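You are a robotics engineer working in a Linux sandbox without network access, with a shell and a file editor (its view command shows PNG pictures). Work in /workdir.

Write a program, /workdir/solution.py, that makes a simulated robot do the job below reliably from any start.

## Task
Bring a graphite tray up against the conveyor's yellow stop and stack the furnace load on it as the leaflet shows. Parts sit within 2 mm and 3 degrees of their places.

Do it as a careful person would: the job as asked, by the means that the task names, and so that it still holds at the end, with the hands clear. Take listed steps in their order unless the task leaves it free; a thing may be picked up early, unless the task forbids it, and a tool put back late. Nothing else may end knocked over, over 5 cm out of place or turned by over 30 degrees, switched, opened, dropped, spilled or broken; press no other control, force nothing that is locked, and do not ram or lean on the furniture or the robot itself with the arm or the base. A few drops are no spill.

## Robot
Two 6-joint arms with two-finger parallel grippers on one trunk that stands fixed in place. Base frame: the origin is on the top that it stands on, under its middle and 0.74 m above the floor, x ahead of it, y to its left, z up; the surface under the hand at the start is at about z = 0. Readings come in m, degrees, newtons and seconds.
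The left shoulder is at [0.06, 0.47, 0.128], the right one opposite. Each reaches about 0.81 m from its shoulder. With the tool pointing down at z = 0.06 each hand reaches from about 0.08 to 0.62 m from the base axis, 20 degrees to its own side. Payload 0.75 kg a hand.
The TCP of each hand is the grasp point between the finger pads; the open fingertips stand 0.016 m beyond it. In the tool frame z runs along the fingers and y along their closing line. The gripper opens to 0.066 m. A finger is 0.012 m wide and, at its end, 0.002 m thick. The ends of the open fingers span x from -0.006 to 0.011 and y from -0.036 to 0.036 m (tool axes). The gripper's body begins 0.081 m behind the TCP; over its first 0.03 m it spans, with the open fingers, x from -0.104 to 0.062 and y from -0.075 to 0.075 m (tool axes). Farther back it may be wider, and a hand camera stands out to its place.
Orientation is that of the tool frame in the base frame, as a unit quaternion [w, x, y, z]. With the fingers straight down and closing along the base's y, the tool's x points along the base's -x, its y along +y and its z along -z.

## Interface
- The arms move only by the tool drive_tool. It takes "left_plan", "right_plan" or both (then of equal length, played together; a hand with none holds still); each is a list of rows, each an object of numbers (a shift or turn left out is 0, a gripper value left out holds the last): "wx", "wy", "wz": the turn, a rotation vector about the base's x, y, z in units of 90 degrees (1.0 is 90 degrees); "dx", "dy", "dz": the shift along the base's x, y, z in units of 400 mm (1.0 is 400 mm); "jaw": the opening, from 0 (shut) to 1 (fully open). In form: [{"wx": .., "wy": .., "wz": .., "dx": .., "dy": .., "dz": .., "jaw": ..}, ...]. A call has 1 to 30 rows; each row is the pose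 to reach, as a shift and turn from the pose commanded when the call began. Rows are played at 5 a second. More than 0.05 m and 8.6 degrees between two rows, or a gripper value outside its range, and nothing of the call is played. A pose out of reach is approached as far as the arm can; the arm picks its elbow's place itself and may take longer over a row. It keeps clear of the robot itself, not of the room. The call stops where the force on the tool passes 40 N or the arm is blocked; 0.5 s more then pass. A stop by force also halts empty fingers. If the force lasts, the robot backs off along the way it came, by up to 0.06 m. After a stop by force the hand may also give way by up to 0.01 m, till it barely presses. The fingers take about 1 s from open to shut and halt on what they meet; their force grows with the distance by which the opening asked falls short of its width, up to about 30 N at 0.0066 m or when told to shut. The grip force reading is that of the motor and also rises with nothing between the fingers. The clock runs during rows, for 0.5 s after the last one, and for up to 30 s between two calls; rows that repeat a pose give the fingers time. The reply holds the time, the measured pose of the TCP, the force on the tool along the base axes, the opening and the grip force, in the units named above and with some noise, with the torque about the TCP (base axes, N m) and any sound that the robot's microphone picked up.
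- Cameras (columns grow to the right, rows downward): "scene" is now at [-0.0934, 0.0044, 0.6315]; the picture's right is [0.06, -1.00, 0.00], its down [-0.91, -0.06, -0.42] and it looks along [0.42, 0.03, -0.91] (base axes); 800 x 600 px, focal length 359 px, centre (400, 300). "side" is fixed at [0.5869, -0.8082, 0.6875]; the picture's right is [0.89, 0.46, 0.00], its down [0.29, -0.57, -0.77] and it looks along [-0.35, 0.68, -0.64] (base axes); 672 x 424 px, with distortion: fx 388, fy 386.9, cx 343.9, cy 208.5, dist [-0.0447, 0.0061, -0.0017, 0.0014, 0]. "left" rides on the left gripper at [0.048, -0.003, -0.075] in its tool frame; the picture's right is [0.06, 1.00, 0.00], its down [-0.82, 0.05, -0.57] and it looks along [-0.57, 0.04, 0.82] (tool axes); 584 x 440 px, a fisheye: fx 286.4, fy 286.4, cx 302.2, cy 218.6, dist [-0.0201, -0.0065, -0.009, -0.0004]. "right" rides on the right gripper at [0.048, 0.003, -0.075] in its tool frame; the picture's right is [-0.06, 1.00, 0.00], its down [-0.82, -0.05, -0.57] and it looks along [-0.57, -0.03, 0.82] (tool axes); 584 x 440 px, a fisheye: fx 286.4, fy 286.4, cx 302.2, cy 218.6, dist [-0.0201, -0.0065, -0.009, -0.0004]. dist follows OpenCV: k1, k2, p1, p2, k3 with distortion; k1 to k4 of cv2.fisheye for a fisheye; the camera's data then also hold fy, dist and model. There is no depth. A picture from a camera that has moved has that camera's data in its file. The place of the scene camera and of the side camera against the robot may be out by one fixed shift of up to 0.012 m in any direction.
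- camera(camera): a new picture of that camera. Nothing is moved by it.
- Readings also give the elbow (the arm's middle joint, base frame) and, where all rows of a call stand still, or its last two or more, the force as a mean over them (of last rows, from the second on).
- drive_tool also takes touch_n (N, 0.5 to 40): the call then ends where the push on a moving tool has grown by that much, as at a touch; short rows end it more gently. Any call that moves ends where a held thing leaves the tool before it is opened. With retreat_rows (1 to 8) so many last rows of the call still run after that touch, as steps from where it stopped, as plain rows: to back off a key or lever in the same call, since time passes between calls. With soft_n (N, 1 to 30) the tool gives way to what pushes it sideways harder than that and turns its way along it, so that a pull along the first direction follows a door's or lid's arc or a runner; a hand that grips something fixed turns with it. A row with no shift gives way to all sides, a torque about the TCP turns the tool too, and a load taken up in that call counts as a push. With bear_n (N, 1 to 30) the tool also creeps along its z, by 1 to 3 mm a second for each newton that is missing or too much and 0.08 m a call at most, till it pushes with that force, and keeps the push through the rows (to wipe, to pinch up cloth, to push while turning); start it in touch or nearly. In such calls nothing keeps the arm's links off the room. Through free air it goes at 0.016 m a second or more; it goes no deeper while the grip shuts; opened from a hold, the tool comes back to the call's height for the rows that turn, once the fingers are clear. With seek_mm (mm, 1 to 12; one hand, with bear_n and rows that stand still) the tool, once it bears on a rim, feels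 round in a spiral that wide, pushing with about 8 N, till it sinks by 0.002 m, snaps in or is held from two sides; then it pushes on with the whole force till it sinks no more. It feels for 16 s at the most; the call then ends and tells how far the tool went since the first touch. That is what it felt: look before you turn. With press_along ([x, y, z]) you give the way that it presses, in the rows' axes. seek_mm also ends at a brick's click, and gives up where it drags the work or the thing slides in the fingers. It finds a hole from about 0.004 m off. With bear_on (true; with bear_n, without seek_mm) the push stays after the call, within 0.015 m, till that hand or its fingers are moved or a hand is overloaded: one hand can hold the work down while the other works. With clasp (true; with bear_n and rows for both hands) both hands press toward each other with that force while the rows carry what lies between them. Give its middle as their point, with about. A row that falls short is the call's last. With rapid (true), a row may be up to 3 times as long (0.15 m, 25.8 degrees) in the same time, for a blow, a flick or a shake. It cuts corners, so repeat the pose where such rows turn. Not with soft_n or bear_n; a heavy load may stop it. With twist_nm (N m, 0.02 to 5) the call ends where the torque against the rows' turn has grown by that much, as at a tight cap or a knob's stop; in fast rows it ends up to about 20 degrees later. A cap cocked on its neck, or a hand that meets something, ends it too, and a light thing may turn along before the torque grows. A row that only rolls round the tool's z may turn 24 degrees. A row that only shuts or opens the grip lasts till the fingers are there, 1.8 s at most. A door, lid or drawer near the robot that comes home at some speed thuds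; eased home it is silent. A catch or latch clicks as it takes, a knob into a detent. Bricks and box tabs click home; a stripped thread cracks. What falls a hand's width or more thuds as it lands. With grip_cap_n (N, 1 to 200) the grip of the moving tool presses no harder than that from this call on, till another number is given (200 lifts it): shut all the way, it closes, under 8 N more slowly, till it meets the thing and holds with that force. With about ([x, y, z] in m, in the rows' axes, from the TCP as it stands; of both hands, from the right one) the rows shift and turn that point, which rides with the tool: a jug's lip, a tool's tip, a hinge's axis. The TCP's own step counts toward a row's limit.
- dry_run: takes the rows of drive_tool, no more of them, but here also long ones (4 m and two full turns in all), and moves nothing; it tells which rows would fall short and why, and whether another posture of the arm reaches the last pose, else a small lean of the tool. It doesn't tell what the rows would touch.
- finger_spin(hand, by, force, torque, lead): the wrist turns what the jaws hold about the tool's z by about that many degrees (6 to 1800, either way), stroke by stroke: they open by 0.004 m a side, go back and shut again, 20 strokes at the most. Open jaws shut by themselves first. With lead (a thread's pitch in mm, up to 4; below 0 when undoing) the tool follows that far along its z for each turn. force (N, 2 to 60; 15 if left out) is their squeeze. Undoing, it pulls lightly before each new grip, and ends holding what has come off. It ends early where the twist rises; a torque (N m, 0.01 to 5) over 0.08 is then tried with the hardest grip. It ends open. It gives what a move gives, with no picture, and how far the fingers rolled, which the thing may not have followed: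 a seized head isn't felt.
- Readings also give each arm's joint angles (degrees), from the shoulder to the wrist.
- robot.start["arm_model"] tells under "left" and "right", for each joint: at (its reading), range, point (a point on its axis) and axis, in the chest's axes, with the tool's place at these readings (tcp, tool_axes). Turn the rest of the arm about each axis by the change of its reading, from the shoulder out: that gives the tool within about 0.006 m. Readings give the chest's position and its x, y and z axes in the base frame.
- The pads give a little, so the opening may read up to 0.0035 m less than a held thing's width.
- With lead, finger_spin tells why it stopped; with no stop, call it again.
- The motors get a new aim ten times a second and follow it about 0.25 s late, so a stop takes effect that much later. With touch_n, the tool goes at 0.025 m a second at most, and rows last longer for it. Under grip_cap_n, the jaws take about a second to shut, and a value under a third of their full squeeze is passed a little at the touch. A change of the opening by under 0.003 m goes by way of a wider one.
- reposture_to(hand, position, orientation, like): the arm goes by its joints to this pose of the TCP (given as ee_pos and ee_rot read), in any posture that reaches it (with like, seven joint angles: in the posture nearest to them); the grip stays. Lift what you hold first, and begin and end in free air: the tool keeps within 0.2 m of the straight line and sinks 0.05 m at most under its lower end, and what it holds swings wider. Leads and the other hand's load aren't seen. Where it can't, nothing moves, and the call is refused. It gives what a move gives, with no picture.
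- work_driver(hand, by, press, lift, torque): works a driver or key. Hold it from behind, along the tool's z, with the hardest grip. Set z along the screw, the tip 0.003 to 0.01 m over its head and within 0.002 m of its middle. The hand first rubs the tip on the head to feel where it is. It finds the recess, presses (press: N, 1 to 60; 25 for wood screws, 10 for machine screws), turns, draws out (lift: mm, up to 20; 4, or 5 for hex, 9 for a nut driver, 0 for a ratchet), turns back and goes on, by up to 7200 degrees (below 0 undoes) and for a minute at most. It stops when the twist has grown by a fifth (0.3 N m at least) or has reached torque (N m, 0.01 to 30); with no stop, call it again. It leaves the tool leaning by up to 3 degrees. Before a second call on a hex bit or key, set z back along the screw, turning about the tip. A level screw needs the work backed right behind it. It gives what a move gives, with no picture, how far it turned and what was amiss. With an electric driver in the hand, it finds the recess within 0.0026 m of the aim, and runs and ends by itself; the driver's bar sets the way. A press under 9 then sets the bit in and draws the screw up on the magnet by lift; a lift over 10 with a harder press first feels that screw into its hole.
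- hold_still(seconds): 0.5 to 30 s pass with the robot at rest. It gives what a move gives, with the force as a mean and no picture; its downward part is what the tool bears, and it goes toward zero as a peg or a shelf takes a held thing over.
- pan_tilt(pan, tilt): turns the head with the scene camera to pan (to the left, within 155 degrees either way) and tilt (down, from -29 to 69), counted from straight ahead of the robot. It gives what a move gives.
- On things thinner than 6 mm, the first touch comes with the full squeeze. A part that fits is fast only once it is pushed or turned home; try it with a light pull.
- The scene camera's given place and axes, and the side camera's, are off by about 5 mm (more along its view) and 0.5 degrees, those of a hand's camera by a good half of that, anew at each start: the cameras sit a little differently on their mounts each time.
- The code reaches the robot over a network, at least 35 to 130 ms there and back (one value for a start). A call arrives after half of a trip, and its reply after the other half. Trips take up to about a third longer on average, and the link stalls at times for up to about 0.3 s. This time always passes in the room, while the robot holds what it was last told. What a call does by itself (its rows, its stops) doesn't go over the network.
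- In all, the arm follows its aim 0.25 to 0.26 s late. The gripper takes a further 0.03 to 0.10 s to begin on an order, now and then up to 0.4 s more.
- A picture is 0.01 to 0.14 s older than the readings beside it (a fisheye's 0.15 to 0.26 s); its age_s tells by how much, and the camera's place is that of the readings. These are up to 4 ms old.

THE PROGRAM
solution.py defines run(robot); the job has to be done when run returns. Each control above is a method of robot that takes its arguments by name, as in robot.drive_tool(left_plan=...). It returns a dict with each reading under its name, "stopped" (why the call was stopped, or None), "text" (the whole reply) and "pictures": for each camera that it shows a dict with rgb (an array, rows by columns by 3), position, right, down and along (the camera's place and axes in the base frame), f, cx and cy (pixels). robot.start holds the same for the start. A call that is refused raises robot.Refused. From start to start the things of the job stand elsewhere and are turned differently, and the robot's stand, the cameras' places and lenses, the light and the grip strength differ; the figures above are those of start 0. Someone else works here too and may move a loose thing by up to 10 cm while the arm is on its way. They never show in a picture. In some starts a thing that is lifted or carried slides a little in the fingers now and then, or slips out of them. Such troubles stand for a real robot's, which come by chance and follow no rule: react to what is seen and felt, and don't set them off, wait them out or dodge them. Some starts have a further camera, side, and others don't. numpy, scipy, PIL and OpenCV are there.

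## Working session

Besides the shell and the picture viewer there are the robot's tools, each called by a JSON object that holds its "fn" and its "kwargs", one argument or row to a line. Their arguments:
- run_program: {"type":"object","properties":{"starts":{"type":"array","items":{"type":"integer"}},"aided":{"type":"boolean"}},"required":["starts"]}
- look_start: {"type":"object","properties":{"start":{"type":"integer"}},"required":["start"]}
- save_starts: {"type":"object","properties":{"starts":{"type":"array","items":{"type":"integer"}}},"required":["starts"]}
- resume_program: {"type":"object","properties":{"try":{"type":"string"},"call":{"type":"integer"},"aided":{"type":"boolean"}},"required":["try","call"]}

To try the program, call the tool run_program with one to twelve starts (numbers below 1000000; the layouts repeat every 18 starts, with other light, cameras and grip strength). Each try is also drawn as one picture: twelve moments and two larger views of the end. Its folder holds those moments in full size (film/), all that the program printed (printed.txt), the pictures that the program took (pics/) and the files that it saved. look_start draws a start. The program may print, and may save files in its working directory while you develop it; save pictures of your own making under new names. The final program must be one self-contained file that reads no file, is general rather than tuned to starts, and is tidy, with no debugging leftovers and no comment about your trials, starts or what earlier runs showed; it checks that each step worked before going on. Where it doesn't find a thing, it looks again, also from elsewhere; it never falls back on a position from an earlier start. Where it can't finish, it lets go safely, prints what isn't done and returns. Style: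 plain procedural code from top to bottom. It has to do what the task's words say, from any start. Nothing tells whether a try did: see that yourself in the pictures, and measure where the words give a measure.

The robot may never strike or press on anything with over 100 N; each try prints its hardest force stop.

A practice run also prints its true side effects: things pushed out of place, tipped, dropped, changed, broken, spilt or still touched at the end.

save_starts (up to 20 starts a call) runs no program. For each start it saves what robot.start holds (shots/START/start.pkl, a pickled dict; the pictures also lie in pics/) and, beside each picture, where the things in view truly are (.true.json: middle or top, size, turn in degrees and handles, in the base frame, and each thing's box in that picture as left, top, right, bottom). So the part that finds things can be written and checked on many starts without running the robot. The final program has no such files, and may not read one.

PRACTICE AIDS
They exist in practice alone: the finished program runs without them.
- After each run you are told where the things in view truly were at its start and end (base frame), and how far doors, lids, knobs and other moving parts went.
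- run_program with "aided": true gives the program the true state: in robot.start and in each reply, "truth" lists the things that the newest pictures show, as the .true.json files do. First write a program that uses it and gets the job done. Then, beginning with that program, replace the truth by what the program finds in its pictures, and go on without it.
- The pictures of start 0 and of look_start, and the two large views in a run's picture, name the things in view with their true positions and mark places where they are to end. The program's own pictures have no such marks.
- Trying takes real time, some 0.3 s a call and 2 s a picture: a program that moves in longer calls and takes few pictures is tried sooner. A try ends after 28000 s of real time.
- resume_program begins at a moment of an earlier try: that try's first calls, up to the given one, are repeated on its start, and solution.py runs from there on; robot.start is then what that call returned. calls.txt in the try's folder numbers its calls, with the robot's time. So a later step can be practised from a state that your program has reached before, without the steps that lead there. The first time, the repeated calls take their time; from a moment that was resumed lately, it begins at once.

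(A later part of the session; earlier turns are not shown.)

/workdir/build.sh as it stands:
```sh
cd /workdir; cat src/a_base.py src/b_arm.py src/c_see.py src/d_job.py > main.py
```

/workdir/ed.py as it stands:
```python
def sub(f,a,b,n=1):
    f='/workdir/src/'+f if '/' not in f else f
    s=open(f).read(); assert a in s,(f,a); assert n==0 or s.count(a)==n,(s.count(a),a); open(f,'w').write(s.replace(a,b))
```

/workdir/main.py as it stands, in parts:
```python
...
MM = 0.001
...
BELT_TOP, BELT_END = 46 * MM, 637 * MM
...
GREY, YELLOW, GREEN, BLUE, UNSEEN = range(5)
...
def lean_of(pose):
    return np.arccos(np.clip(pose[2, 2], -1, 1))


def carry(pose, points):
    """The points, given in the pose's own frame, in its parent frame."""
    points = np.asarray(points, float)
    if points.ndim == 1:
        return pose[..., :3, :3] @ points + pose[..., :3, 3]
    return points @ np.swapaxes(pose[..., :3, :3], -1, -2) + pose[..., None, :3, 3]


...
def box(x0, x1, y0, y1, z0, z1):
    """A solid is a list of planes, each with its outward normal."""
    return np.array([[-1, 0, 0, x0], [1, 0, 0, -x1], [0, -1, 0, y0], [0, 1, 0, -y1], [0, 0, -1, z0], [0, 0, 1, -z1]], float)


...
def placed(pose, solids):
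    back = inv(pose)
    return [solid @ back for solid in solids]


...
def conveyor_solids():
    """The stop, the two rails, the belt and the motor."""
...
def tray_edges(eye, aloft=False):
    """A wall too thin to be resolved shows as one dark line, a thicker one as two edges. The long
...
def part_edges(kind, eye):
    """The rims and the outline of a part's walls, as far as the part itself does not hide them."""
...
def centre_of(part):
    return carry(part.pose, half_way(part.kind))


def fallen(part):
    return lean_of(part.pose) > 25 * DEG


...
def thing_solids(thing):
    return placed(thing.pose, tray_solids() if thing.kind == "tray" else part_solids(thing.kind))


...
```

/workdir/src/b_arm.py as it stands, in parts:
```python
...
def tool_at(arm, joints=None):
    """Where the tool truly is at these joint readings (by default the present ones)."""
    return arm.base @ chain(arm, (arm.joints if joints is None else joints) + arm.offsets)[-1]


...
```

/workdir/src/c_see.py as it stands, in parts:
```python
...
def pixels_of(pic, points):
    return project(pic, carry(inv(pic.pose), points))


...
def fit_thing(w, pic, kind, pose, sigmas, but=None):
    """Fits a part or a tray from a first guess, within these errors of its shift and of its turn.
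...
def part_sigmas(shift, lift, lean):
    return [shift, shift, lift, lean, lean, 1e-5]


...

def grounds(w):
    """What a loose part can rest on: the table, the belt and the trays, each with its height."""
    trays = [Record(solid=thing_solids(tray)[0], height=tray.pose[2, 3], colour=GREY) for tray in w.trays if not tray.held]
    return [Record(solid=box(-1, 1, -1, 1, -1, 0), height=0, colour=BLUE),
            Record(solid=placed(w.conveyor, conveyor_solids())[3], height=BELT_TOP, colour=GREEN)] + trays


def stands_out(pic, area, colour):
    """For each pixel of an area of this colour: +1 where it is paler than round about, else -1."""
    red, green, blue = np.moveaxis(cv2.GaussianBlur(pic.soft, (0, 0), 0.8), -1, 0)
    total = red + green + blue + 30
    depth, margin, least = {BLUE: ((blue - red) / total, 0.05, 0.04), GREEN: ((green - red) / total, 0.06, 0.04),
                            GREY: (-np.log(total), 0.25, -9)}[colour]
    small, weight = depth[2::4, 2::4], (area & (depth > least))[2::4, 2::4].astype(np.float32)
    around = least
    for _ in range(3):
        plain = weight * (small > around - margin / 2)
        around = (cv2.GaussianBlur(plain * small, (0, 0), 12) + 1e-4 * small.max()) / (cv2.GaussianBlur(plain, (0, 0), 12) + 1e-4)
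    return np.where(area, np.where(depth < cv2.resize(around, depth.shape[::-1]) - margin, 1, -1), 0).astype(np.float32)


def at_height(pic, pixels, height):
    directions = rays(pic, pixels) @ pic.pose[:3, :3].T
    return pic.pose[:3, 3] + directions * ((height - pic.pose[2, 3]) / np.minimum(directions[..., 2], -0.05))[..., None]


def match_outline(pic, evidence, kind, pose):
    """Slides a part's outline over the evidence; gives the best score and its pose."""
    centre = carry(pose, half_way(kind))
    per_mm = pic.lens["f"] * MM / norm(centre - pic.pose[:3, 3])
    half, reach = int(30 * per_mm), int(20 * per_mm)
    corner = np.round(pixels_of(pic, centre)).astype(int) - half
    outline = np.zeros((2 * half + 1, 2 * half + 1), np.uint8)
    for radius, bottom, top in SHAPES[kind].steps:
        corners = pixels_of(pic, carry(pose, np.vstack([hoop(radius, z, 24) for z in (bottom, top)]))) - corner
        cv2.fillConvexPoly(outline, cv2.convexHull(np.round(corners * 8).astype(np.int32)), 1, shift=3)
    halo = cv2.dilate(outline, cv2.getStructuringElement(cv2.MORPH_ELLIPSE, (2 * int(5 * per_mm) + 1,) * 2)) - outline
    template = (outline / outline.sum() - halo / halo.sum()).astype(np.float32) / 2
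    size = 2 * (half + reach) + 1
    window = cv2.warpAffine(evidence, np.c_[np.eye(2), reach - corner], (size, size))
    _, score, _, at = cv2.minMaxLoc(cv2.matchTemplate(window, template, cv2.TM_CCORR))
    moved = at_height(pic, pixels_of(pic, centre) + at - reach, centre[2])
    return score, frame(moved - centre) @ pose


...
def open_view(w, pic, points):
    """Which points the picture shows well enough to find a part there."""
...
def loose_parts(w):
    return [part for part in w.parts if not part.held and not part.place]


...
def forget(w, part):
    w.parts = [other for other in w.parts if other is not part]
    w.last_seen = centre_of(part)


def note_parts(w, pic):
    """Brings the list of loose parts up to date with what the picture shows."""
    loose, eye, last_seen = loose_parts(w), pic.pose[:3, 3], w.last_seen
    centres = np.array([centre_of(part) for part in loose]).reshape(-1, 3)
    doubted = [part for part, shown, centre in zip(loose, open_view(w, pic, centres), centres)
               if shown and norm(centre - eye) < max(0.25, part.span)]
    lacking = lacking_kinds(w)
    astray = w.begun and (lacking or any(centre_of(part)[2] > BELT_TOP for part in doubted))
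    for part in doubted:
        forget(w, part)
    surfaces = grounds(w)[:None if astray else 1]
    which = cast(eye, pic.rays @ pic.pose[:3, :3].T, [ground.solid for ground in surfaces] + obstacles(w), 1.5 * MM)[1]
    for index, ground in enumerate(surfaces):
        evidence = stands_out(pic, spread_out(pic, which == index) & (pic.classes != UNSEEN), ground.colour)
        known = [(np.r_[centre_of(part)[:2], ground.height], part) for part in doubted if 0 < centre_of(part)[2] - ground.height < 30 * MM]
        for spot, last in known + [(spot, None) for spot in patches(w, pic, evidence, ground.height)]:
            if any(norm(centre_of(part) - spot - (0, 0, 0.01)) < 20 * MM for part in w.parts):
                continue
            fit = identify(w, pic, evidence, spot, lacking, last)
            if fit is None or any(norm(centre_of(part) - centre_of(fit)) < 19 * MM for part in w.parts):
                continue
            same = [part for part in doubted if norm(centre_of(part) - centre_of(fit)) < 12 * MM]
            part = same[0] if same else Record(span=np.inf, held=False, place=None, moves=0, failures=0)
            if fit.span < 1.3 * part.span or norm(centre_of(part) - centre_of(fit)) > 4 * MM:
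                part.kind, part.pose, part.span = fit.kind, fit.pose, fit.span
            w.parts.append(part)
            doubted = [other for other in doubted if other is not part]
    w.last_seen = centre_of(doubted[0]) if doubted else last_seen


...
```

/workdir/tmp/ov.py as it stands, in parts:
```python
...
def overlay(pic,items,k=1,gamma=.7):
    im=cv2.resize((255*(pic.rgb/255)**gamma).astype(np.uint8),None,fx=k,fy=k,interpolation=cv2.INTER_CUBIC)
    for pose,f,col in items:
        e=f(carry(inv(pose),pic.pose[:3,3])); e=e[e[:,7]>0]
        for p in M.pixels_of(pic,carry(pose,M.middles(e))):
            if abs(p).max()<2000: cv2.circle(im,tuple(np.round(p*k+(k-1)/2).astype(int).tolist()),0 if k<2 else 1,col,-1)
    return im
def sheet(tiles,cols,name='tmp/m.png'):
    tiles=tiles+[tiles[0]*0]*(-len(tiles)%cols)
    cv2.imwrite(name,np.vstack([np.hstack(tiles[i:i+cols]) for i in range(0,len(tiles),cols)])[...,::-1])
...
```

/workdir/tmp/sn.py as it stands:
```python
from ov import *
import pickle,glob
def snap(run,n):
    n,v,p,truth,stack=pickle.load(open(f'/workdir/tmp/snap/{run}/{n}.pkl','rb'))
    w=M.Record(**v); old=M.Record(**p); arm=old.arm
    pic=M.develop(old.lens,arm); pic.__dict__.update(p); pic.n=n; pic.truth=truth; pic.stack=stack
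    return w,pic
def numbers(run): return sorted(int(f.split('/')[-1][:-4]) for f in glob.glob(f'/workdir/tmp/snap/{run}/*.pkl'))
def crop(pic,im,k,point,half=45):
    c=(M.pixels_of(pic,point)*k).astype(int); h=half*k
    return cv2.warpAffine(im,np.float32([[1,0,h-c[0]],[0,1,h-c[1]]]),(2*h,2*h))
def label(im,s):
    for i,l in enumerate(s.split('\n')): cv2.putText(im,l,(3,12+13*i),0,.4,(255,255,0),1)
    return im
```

View /workdir/tmp/m.png

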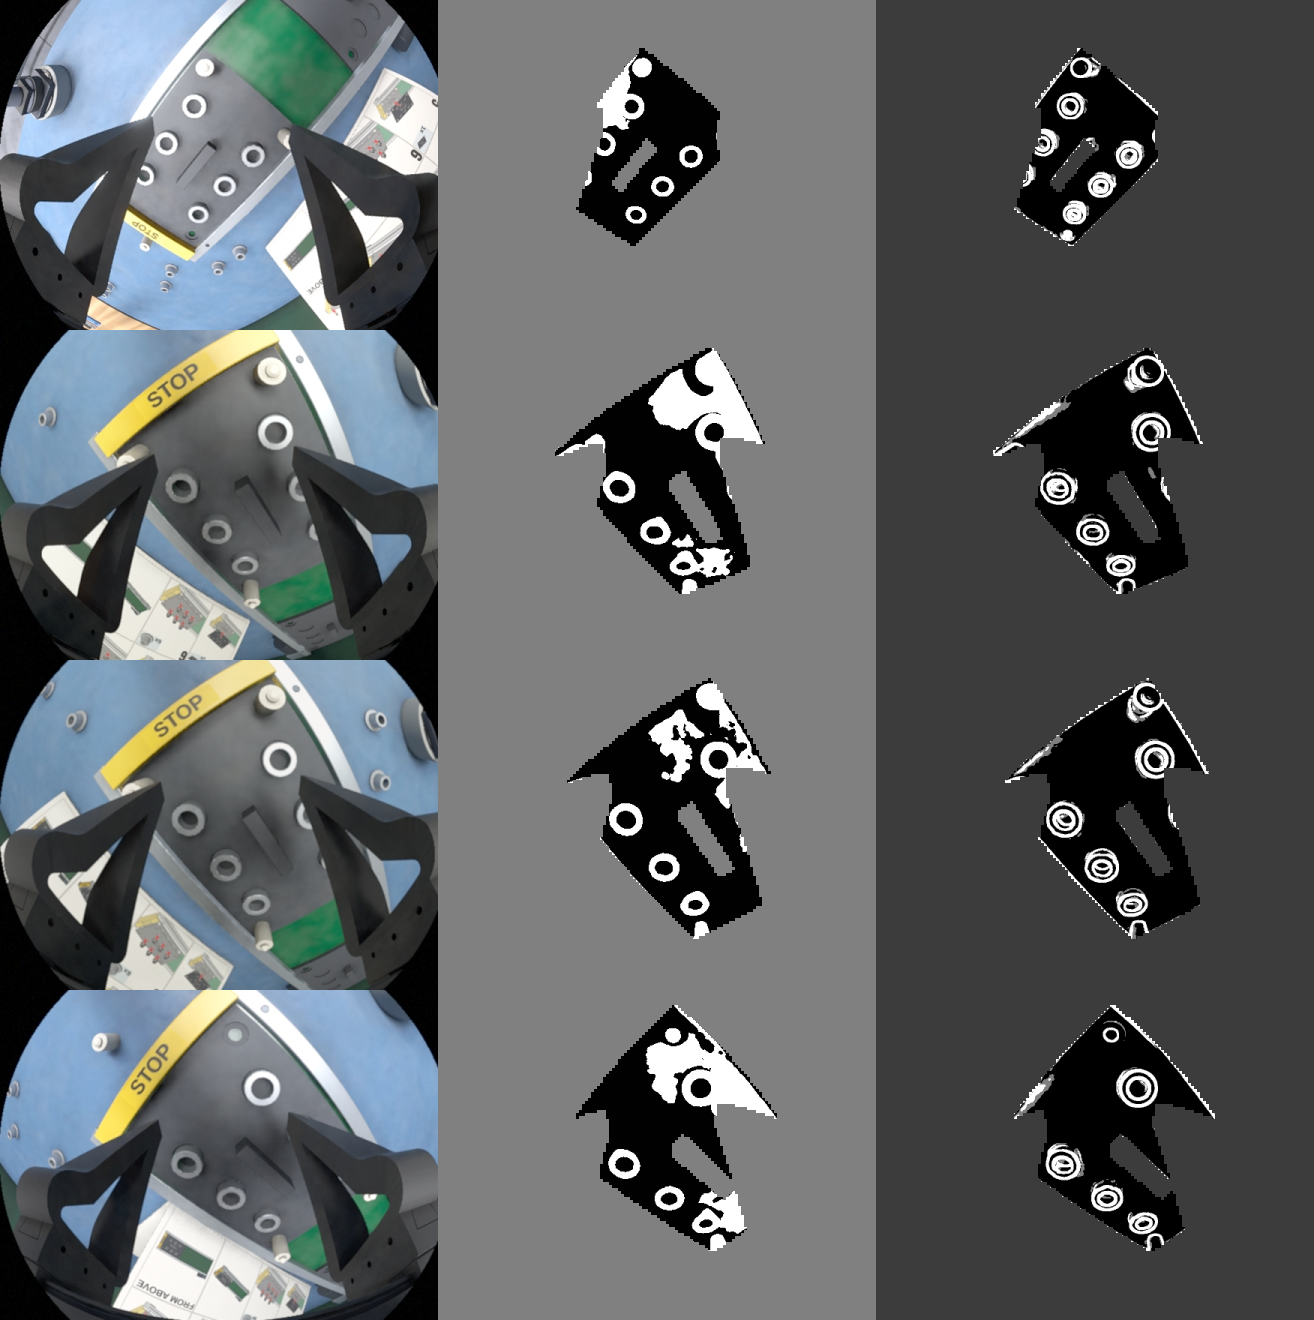

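```bash
cd /workdir; cat > tmp/e3.py <<'EOF'
import sys; sys.path.insert(0,'/workdir')
from ed import sub
C='src/c_see.py'; J='src/d_job.py'
s=open(C).read()
a=s.index('def grounds('); b=s.index('def at_height(')
s=s[:a]+'''def grounds(w):
    """What a loose part can rest on: the table, the belt and the trays, each with its height."""
    trays = [Record(solid=thing_solids(tray)[0], height=tray.pose[2, 3], tray=tray) for tray in w.trays if not tray.held]
    return [Record(solid=box(-1, 1, -1, 1, -1, 0), height=0, tray=None, colour=BLUE),
            Record(solid=placed(w.conveyor, conveyor_solids())[3], height=BELT_TOP, tray=None, colour=GREEN)] + trays


def pale_areas(pic, area, colour):
    """The pixels of an area of this colour that are paler than round about."""
    red, green, blue = np.moveaxis(cv2.GaussianBlur(pic.soft, (0, 0), 0.8), -1, 0)
    depth = ((blue if colour == BLUE else green) - red) / (red + green + blue + 30)
    small, weight = depth[2::4, 2::4], (area & (depth > 0.04))[2::4, 2::4].astype(np.float32)
    around = 0.04
    for _ in range(3):
        plain = weight * (small > around - 0.025)
        around = (cv2.GaussianBlur(plain * small, (0, 0), 12) + 1e-4 * small.max()) / (cv2.GaussianBlur(plain, (0, 0), 12) + 1e-4)
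    return depth < cv2.resize(around, depth.shape[::-1]) - 0.05


def disc(radius):
    return cv2.getStructuringElement(cv2.MORPH_ELLIPSE, (2 * int(radius) + 1,) * 2)


def busy_areas(pic, area, tray):
    """The pixels of a tray among edges that are not its own. Its sheen makes brightness useless."""
    light = np.log(cv2.GaussianBlur(pic.soft.sum(2), (0, 0), 0.8) + 30)
    edges = (cv2.morphologyEx(light, cv2.MORPH_GRADIENT, np.ones((3, 3))) > 0.14) * cv2.erode(area.astype(np.uint8), disc(3))
    pose = pic.trays.get(tray.index, tray.pose)
    own = tray_edges(carry(inv(pose), pic.pose[:3, 3]), True)
    pieces = pixels_of(pic, carry(pose, own[own[:, 7] > 0, :6].reshape(-1, 3))).reshape(-1, 2, 2)
    cv2.polylines(edges, list(np.round(pieces).astype(np.int32)), False, 0, 5)
    per_mm = pic.lens["f"] * MM / max(0.12, pic.pose[2, 3] - pose[2, 3])
    return cv2.morphologyEx(cv2.morphologyEx(edges, cv2.MORPH_CLOSE, disc(9 * per_mm)), cv2.MORPH_OPEN, disc(3 * per_mm)) > 0


def stands_out(pic, area, ground):
    """For each pixel of a ground's area: +1 where something seems to lie on it, else -1."""
    marked = busy_areas(pic, area, ground.tray) if ground.tray else pale_areas(pic, area, ground.colour)
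    return (area * (2 * marked - 1)).astype(np.float32)


'''+s[b:]
open(C,'w').write(s)
sub(C,'cv2.dilate(outline, cv2.getStructuringElement(cv2.MORPH_ELLIPSE, (2 * int(5 * per_mm) + 1,) * 2))','cv2.dilate(outline, disc(5 * per_mm))')
sub(C,'(pic.classes != UNSEEN), ground.colour)','(pic.classes != UNSEEN), ground)')
EOF
python3 tmp/e3.py; sh build.sh; cd tmp; cat > st3.py <<'EOF'
from sn import *
import time,collections
rng=np.random.default_rng(1); res=collections.Counter(); tiles=[]
oi=M.identify
for run in sys.argv[1:]:
    for n in numbers(run):
        w,pic=snap(run,n)
        if not pic.fitted or pic.arm.holds or n<100 or (run=='013_start40' and n>330): continue
        if pic.stack[0] not in('look_at','pick'): continue
        pl=[p for p in w.parts if p.place]
        if not pl: continue
        c=np.array([M.centre_of(p) for p in pl]); ok=M.open_view(w,pic,c)&(norm(c-pic.pose[:3,3],axis=1)<.3)
        if not ok.any(): continue
        p=pl[rng.choice(np.flatnonzero(ok))]; M.forget(w,p); t=time.time()
        before=len(w.parts); M.note_parts(w,pic)
        new=[q for q in M.loose_parts(w) if M.centre_of(q)[2]>.04]
        hit=[q for q in new if norm(M.centre_of(q)-M.centre_of(p))<.012]
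        r='none' if not hit else 'ok' if hit[0].kind==p.kind and not M.fallen(hit[0]) else 'wrong'
        res[p.kind,r]+=1; res['false']+=len(new)-len(hit); res['lost']+=before-(len(w.parts)-len(new))
        if r!='ok' or len(new)>1: print(run,n,p.kind,r,[(q.kind,round(np.degrees(M.lean_of(q.pose))),M.centre_of(q).round(3)) for q in new],f'span {norm(M.centre_of(p)-pic.pose[:3,3]):.2f} t {time.time()-t:.1f}')
print(res)
EOF
(python3 st3.py 013_start36 013_start41 & python3 st3.py 013_start40 013_start43; wait) 2>&1 | cut -c1-200
```

```text
013_start40 143 ring wrong [('bush', 4, array([0.26, 0.14, 0.06]))] span 0.15 t 1.1
013_start40 225 ring none [] span 0.17 t 0.7
013_start40 314 post none [] span 0.15 t 1.4
013_start43 162 ring wrong [('bush', 3, array([0.35, 0.09, 0.06]))] span 0.15 t 0.8
013_start43 167 ring wrong [('ring', 97, array([0.35, 0.09, 0.07]))] span 0.25 t 0.8
013_start43 319 ring wrong [('bush', 3, array([0.25, 0.09, 0.06]))] span 0.15 t 1.8
013_start43 323 ring wrong [('bush', 3, array([0.25, 0.03, 0.06]))] span 0.15 t 1.1
013_start43 371 ring none [] span 0.25 t 0.6
013_start43 384 ring ok [('ring', 1, array([0.25, 0.09, 0.06])), ('ring', 16, array([0.25, 0.03, 0.05]))] span 0.15 t 1.5
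013_start43 386 ring ok [('ring', 1, array([0.25, 0.09, 0.06])), ('ring', 1, array([0.35, 0.03, 0.06]))] span 0.18 t 1.3
013_start43 388 post ok [('ring', 2, array([0.25, 0.09, 0.06])), ('post', 5, array([0.23, 0.13, 0.07]))] span 0.22 t 2.9
013_start43 390 post none [('ring', 1, array([0.25, 0.09, 0.06]))] span 0.21 t 2.5
013_start43 392 post none [] span 0.29 t 3.0
013_start43 408 post ok [('ring', 3, array([0.25, 0.09, 0.06])), ('post', 6, array([0.36, 0.13, 0.07]))] span 0.21 t 2.1
013_start43 423 ring ok [('ring', 14, array([0.25, 0.09, 0.06])), ('ring', 16, array([ 0.25, -0.03,  0.06]))] span 0.27 t 1.8
013_start43 426 ring ok [('ring', 1, array([0.25, 0.09, 0.06])), ('ring', 1, array([0.35, 0.03, 0.06]))] span 0.22 t 1.7
013_start43 470 ring none [] span 0.17 t 1.8
Counter({('ring', 'ok'): 23, 'false': 7, ('post', 'ok'): 6, ('ring', 'wrong'): 5, 'lost': 3, ('ring', 'none'): 3, ('post', 'none'): 3})
013_start36 286 post none [] span 0.18 t 1.4
013_start36 339 post none [] span 0.15 t 0.9
013_start36 346 post none [] span 0.17 t 0.7
013_start36 356 post none [] span 0.15 t 1.1
013_start36 363 post none [] span 0.15 t 1.1
013_start36 379 post none [] span 0.18 t 0.3
013_start36 381 post none [] span 0.14 t 1.3
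013_start36 414 ring ok [('ring', 1, array([ 0.26, -0.03,  0.06])), ('ring', 2, array([0.35, 0.02, 0.06]))] span 0.21 t 1.0
013_start36 416 ring ok [('ring', 1, array([ 0.26, -0.03,  0.06])), ('ring', 2, array([ 0.35, -0.03,  0.06]))] span 0.18 t 1.5
013_start36 418 post ok [('ring', 1, array([ 0.26, -0.03,  0.06])), ('post', 1, array([0.24, 0.13, 0.07]))] span 0.14 t 1.8
013_start36 420 ring ok [('ring', 2, array([ 0.26, -0.03,  0.06])), ('ring', 3, array([0.26, 0.08, 0.06]))] span 0.15 t 1.1
013_start36 422 ring ok [('ring', 12, array([ 0.26, -0.04,  0.06])), ('ring', 4, array([0.26, 0.02, 0.06]))] span 0.17 t 1.7
013_start36 424 ring ok [('ring', 1, array([ 0.26, -0.03,  0.06])), ('ring', 15, array([0.26, 0.03, 0.06]))] span 0.15 t 0.9
013_start36 426 ring none [('ring', 1, array([ 0.26, -0.03,  0.06]))] span 0.16 t 0.9
013_start36 429 post ok [('ring', 1, array([ 0.26, -0.03,  0.06])), ('post', 2, array([ 0.37, -0.08,  0.07]))] span 0.18 t 1.2
013_start36 468 post none [] span 0.18 t 0.2
013_start36 475 post none [] span 0.18 t 1.4
013_start41 378 post none [] span 0.21 t 0.8
013_start41 394 post none [] span 0.17 t 0.5
013_start41 396 post none [] span 0.20 t 0.9
013_start41 399 post none [('ring', 1, array([ 0.25, -0.02,  0.06]))] span 0.22 t 0.9
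013_start41 401 ring ok [('bush', 10, array([ 0.25, -0.03,  0.06])), ('ring', 0, array([0.34, 0.04, 0.06]))] span 0.18 t 1.2
013_start41 440 post none [] span 0.17 t 0.7
013_start41 445 post none [] span 0.14 t 0.6
013_start41 447 ring none [] span 0.20 t 1.2
Counter({('ring', 'ok'): 55, ('post', 'none'): 15, 'false': 10, 'lost': 10, ('post', 'ok'): 10, ('ring', 'none'): 2})
```

```bash
cd /workdir/tmp; cat > v4.py <<'EOF'
from sn import *
tiles=[]
for n in (153,155,165):
    w,pic=snap('013_start43',n)
    print(n,[np.round(np.array(t['centre'])*1000).astype(int).tolist() for t in pic.truth if 'ring' in t['name']])
    print('   known',[np.round(M.centre_of(p)*1000).astype(int).tolist() for p in M.loose_parts(w) if p.kind=='ring'])
    if n>153: tiles.append(overlay(pic,[(p.pose,lambda e,p=p:M.part_edges(p.kind,e),(255,0,0)) for p in M.loose_parts(w)]))
sheet(tiles,2,'m.png')
EOF
python3 v4.py; grep -E "^\[1(7[0-9]|8[0-9]) " ../runs/013_start43/log.txt | grep -E "PICK|CLOSED"
```

```text
153 [[349, 89, 57], [253, 88, 57], [47, -323, 7], [350, 31, 57], [411, -261, 7], [157, -371, 7]]
   known [[412, -260, 5], [157, -373, 6], [47, -323, 5]]
155 [[349, 89, 57], [253, 88, 57], [47, -323, 7], [350, 31, 57], [324, -300, 7], [157, -371, 7]]
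   known [[412, -260, 5], [157, -373, 6], [47, -323, 5]]
165 [[349, 89, 57], [253, 88, 57], [47, -323, 7], [350, 31, 57], [321, -301, 7], [157, -371, 7]]
   known [[157, -373, 6], [47, -323, 5], [362, -282, 6]]
[170 378s] PICK right ring(322,-300,6 lean 0 to -70) ([321, -301, 7], 0, 161.0)
[178 397s] CLOSED ring 28.0 grip [ 1.58  0.   22.15] [-0.09 -0.   -1.  ]
```

View /workdir/tmp/m.png

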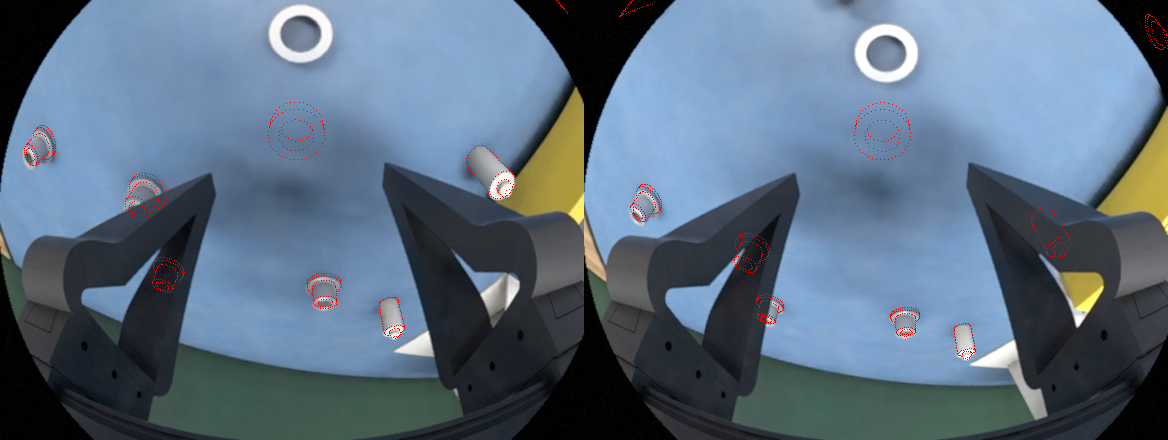

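```bash
cd /workdir/tmp; cat > st4.py <<'EOF'
from sn import *
for run in sys.argv[1:]:
    for n in numbers(run):
        w,pic=snap(run,n); arm=pic.arm; part=arm.holds
        if not part or part.kind=='tray' or (run=='013_start40' and n>330): continue
        tool=M.tool_at(arm)
        f=M.fit_thing(w,pic,part.kind,part.pose,M.part_sigmas(2.5*MM,2.5*MM,4*DEG))
        g=M.fit_thing(w,pic,part.kind,part.pose,M.part_sigmas(.05*MM,.05*MM,.05*DEG))
        a,b=arm.grip,inv(tool)@f.pose
        print(run[-2:],n,pic.stack[0][:4],part.kind,'tilt %3.0f'%np.degrees(a[0,2]),'d',(b[:3,3]-a[:3,3])*1000,'dlean',np.degrees(b[:2,2]-a[:2,2]),'m %.2f %.2f'%(f.match,g.match))
EOF
(python3 st4.py 013_start36 013_start41 > o1.txt & python3 st4.py 013_start40 013_start43 > o2.txt; wait); cat o1.txt o2.txt | grep -v pick | sed 's/  */ /g' | head -70
```

```text
36 96 seat ring tilt -19 d [ 0.31 -0.18 -0.56] dlean [-0.02 0.2 ] m 0.69 0.66
36 118 seat ring tilt -16 d [ 0.39 0.13 -0.81] dlean [-0.08 0.06] m 0.60 0.59
36 138 seat ring tilt -10 d [ 0.77 0.07 -1.3 ] dlean [-0.58 0.1 ] m 0.83 0.79
36 157 seat ring tilt -6 d [ 0.31 -0.11 -0.36] dlean [-0.4 -0.45] m 0.81 0.79
36 178 seat ring tilt -1 d [ 0.39 -0. -0.79] dlean [-0.14 -0.41] m 0.85 0.82
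36 198 seat ring tilt 0 d [ 0.56 -0.05 -1.05] dlean [-0.33 0.05] m 0.82 0.78
36 217 put_ post tilt 1 d [-0.22 -0.14 1.97] dlean [-1.85 0.02] m 0.64 0.59
36 234 seat post tilt -1 d [ 0.04 0.01 -0.16] dlean [ 0.27 -0.1 ] m 0.74 0.74
36 253 seat post tilt -27 d [-0.32 0.05 -0.61] dlean [2.35 0.13] m 0.83 0.74
36 272 seat post tilt 1 d [0.21 0.1 0.56] dlean [-1.06 -0.23] m 0.78 0.79
36 274 put_ post tilt -0 d [ 0.18 0.11 -1.02] dlean [ 0.98 -0.02] m 0.87 0.80
36 304 seat post tilt 1 d [0.18 0.05 0.04] dlean [-0.56 0.09] m 0.81 0.79
36 323 seat post tilt -0 d [0.19 0.09 0.02] dlean [-0.36 -0.16] m 0.80 0.79
36 438 put_ ring tilt 0 d [ 0.05 -0.16 -0.48] dlean [0.17 1.26] m 0.70 0.71
36 454 seat ring tilt -0 d [ 0.27 -0. -0.51] dlean [-0.02 -0.62] m 0.86 0.85
41 80 put_ bush tilt -5 d [-0.11 -0.06 0.8 ] dlean [-2.11 0.48] m 0.74 0.68
41 146 seat ring tilt -14 d [ 0.5 0.03 -0.65] dlean [-0.62 0.53] m 0.76 0.76
41 164 seat ring tilt -5 d [ 0.35 0.04 -0.64] dlean [ 0.16 -0.07] m 0.77 0.76
41 183 seat ring tilt -5 d [ 0.4 -0.03 -0.67] dlean [-0.37 -0.07] m 0.82 0.80
41 205 seat ring tilt -0 d [ 0.45 0.17 -0.92] dlean [-0.01 -0.83] m 0.84 0.79
41 222 seat ring tilt 0 d [ 0.22 -0.14 -0.2 ] dlean [-0.62 0.24] m 0.84 0.83
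41 240 seat ring tilt -5 d [ 0.65 0.06 -1.08] dlean [-0.37 -0.04] m 0.79 0.76
41 258 seat post tilt -25 d [-0.12 0.09 0.27] dlean [ 0.15 -0.33] m 0.77 0.75
41 282 seat post tilt -15 d [ 0.64 0.07 -1.68] dlean [0.78 0.03] m 0.80 0.72
41 302 seat post tilt 0 d [-0.08 0.1 1.26] dlean [-1.22 -0.79] m 0.71 0.72
41 304 put_ post tilt -1 d [-0.04 -0.02 -0.87] dlean [1.29 0.63] m 0.81 0.69
41 336 seat post tilt 1 d [0.4 0.12 0.34] dlean [-1.31 -0.48] m 0.74 0.66
41 354 seat post tilt 0 d [ 0.21 0.08 -0.12] dlean [-0.34 -0.33] m 0.77 0.74
41 411 put_ ring tilt -4 d [ 0.06 0.08 -0.1 ] dlean [-0.52 -0.46] m 0.77 0.76
41 432 seat ring tilt -5 d [0.09 0.02 0.08] dlean [-3.18 -0.69] m 0.75 0.80
40 95 seat ring tilt -6 d [ 0.05 -0.12 -0.01] dlean [0.05 0.27] m 0.74 0.74
40 118 seat ring tilt -24 d [ 1.4 -0.25 -0.98] dlean [-3.81 0.5 ] m 0.64 0.39
40 125 seat ring tilt -28 d [-1.59 0.21 -0.35] dlean [ 5.81 -0.23] m 0.77 0.40
40 155 seat ring tilt -24 d [ 0.33 -0.09 -0.48] dlean [-0.14 0.66] m 0.76 0.74
40 174 seat ring tilt -15 d [ 0.19 0.06 -0.43] dlean [-0.19 -0.43] m 0.73 0.73
40 195 seat ring tilt -10 d [ 0.51 0.15 -0.91] dlean [-0.13 -1.09] m 0.81 0.77
40 213 seat ring tilt -10 d [ 0.36 0.06 -0.7 ] dlean [-0.43 0.81] m 0.78 0.76
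40 235 seat post tilt -0 d [ 0.17 0.13 -0.26] dlean [ 0.01 -0.42] m 0.84 0.84
40 237 put_ post tilt -0 d [-0.03 0.14 0.45] dlean [-0.66 -0.16] m 0.82 0.80
40 262 seat post tilt 0 d [-0.03 -0.01 -0.08] dlean [ 0.3 -0.17] m 0.82 0.81
40 284 put_ post tilt 1 d [0.03 0.16 0.08] dlean [-0.43 -0.14] m 0.76 0.74
40 302 seat post tilt 0 d [-0.05 -0.06 -0.13] dlean [0.34 0.23] m 0.70 0.71
40 327 seat post tilt -11 d [-0.2 -0.03 0.63] dlean [-0.39 -0.43] m 0.74 0.72
40 329 put_ post tilt -12 d [-0.14 0.1 -1.11] dlean [1.54 0.22] m 0.73 0.66
43 95 seat ring tilt -20 d [ 0.3 -0.03 -0.48] dlean [-0.07 0.82] m 0.68 0.69
43 101 seat ring tilt -20 d [-1.22 -0.2 -0.01] dlean [ 5.71 -0.32] m 0.74 0.46
43 125 seat ring tilt -15 d [ 0.74 -0.1 -1.09] dlean [-0.17 0.02] m 0.67 0.63
43 143 seat ring tilt -16 d [ 0.49 0.05 -0.84] dlean [-0.02 -0.13] m 0.76 0.74
43 182 seat ring tilt -5 d [ 0.34 0.07 -0.36] dlean [-0.54 0.37] m 0.80 0.79
43 204 seat ring tilt 0 d [0.06 0.03 0.14] dlean [-0.4 -0.45] m 0.83 0.82
43 225 seat ring tilt 5 d [ 0.36 0.13 -0.55] dlean [-0.39 -0.62] m 0.83 0.82
43 244 put_ post tilt 1 d [0.02 0. 0.94] dlean [-1.19 0.23] m 0.69 0.66
43 262 seat post tilt -0 d [-0.15 0.12 0.77] dlean [-0.64 -0.38] m 0.70 0.72
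43 282 seat post tilt -25 d [-0.21 0.06 -0.1 ] dlean [ 0.81 -0.03] m 0.83 0.81
43 303 seat post tilt -4 d [ 0.29 -0.07 -0.1 ] dlean [-1.02 0.1 ] m 0.72 0.70
43 305 put_ post tilt -5 d [-0.13 -0.05 -0.05] dlean [ 0.76 -0.11] m 0.79 0.74
43 335 seat post tilt 1 d [-0.32 -0.06 1.96] dlean [-1.7 -0.24] m 0.74 0.69
43 356 seat post tilt -22 d [-0.15 0.04 -0.49] dlean [ 1.86 -0.03] m 0.83 0.72
43 358 put_ post tilt -20 d [-0.05 -0.12 0.86] dlean [-1.46 0.11] m 0.74 0.77
43 436 put_ ring tilt -2 d [0.13 0.09 0.01] dlean [-1.5 -1.08] m 0.72 0.70
43 459 seat ring tilt -1 d [ 0.2 0.09 -0.19] dlean [-3.28 -0.1 ] m 0.68 0.68
```

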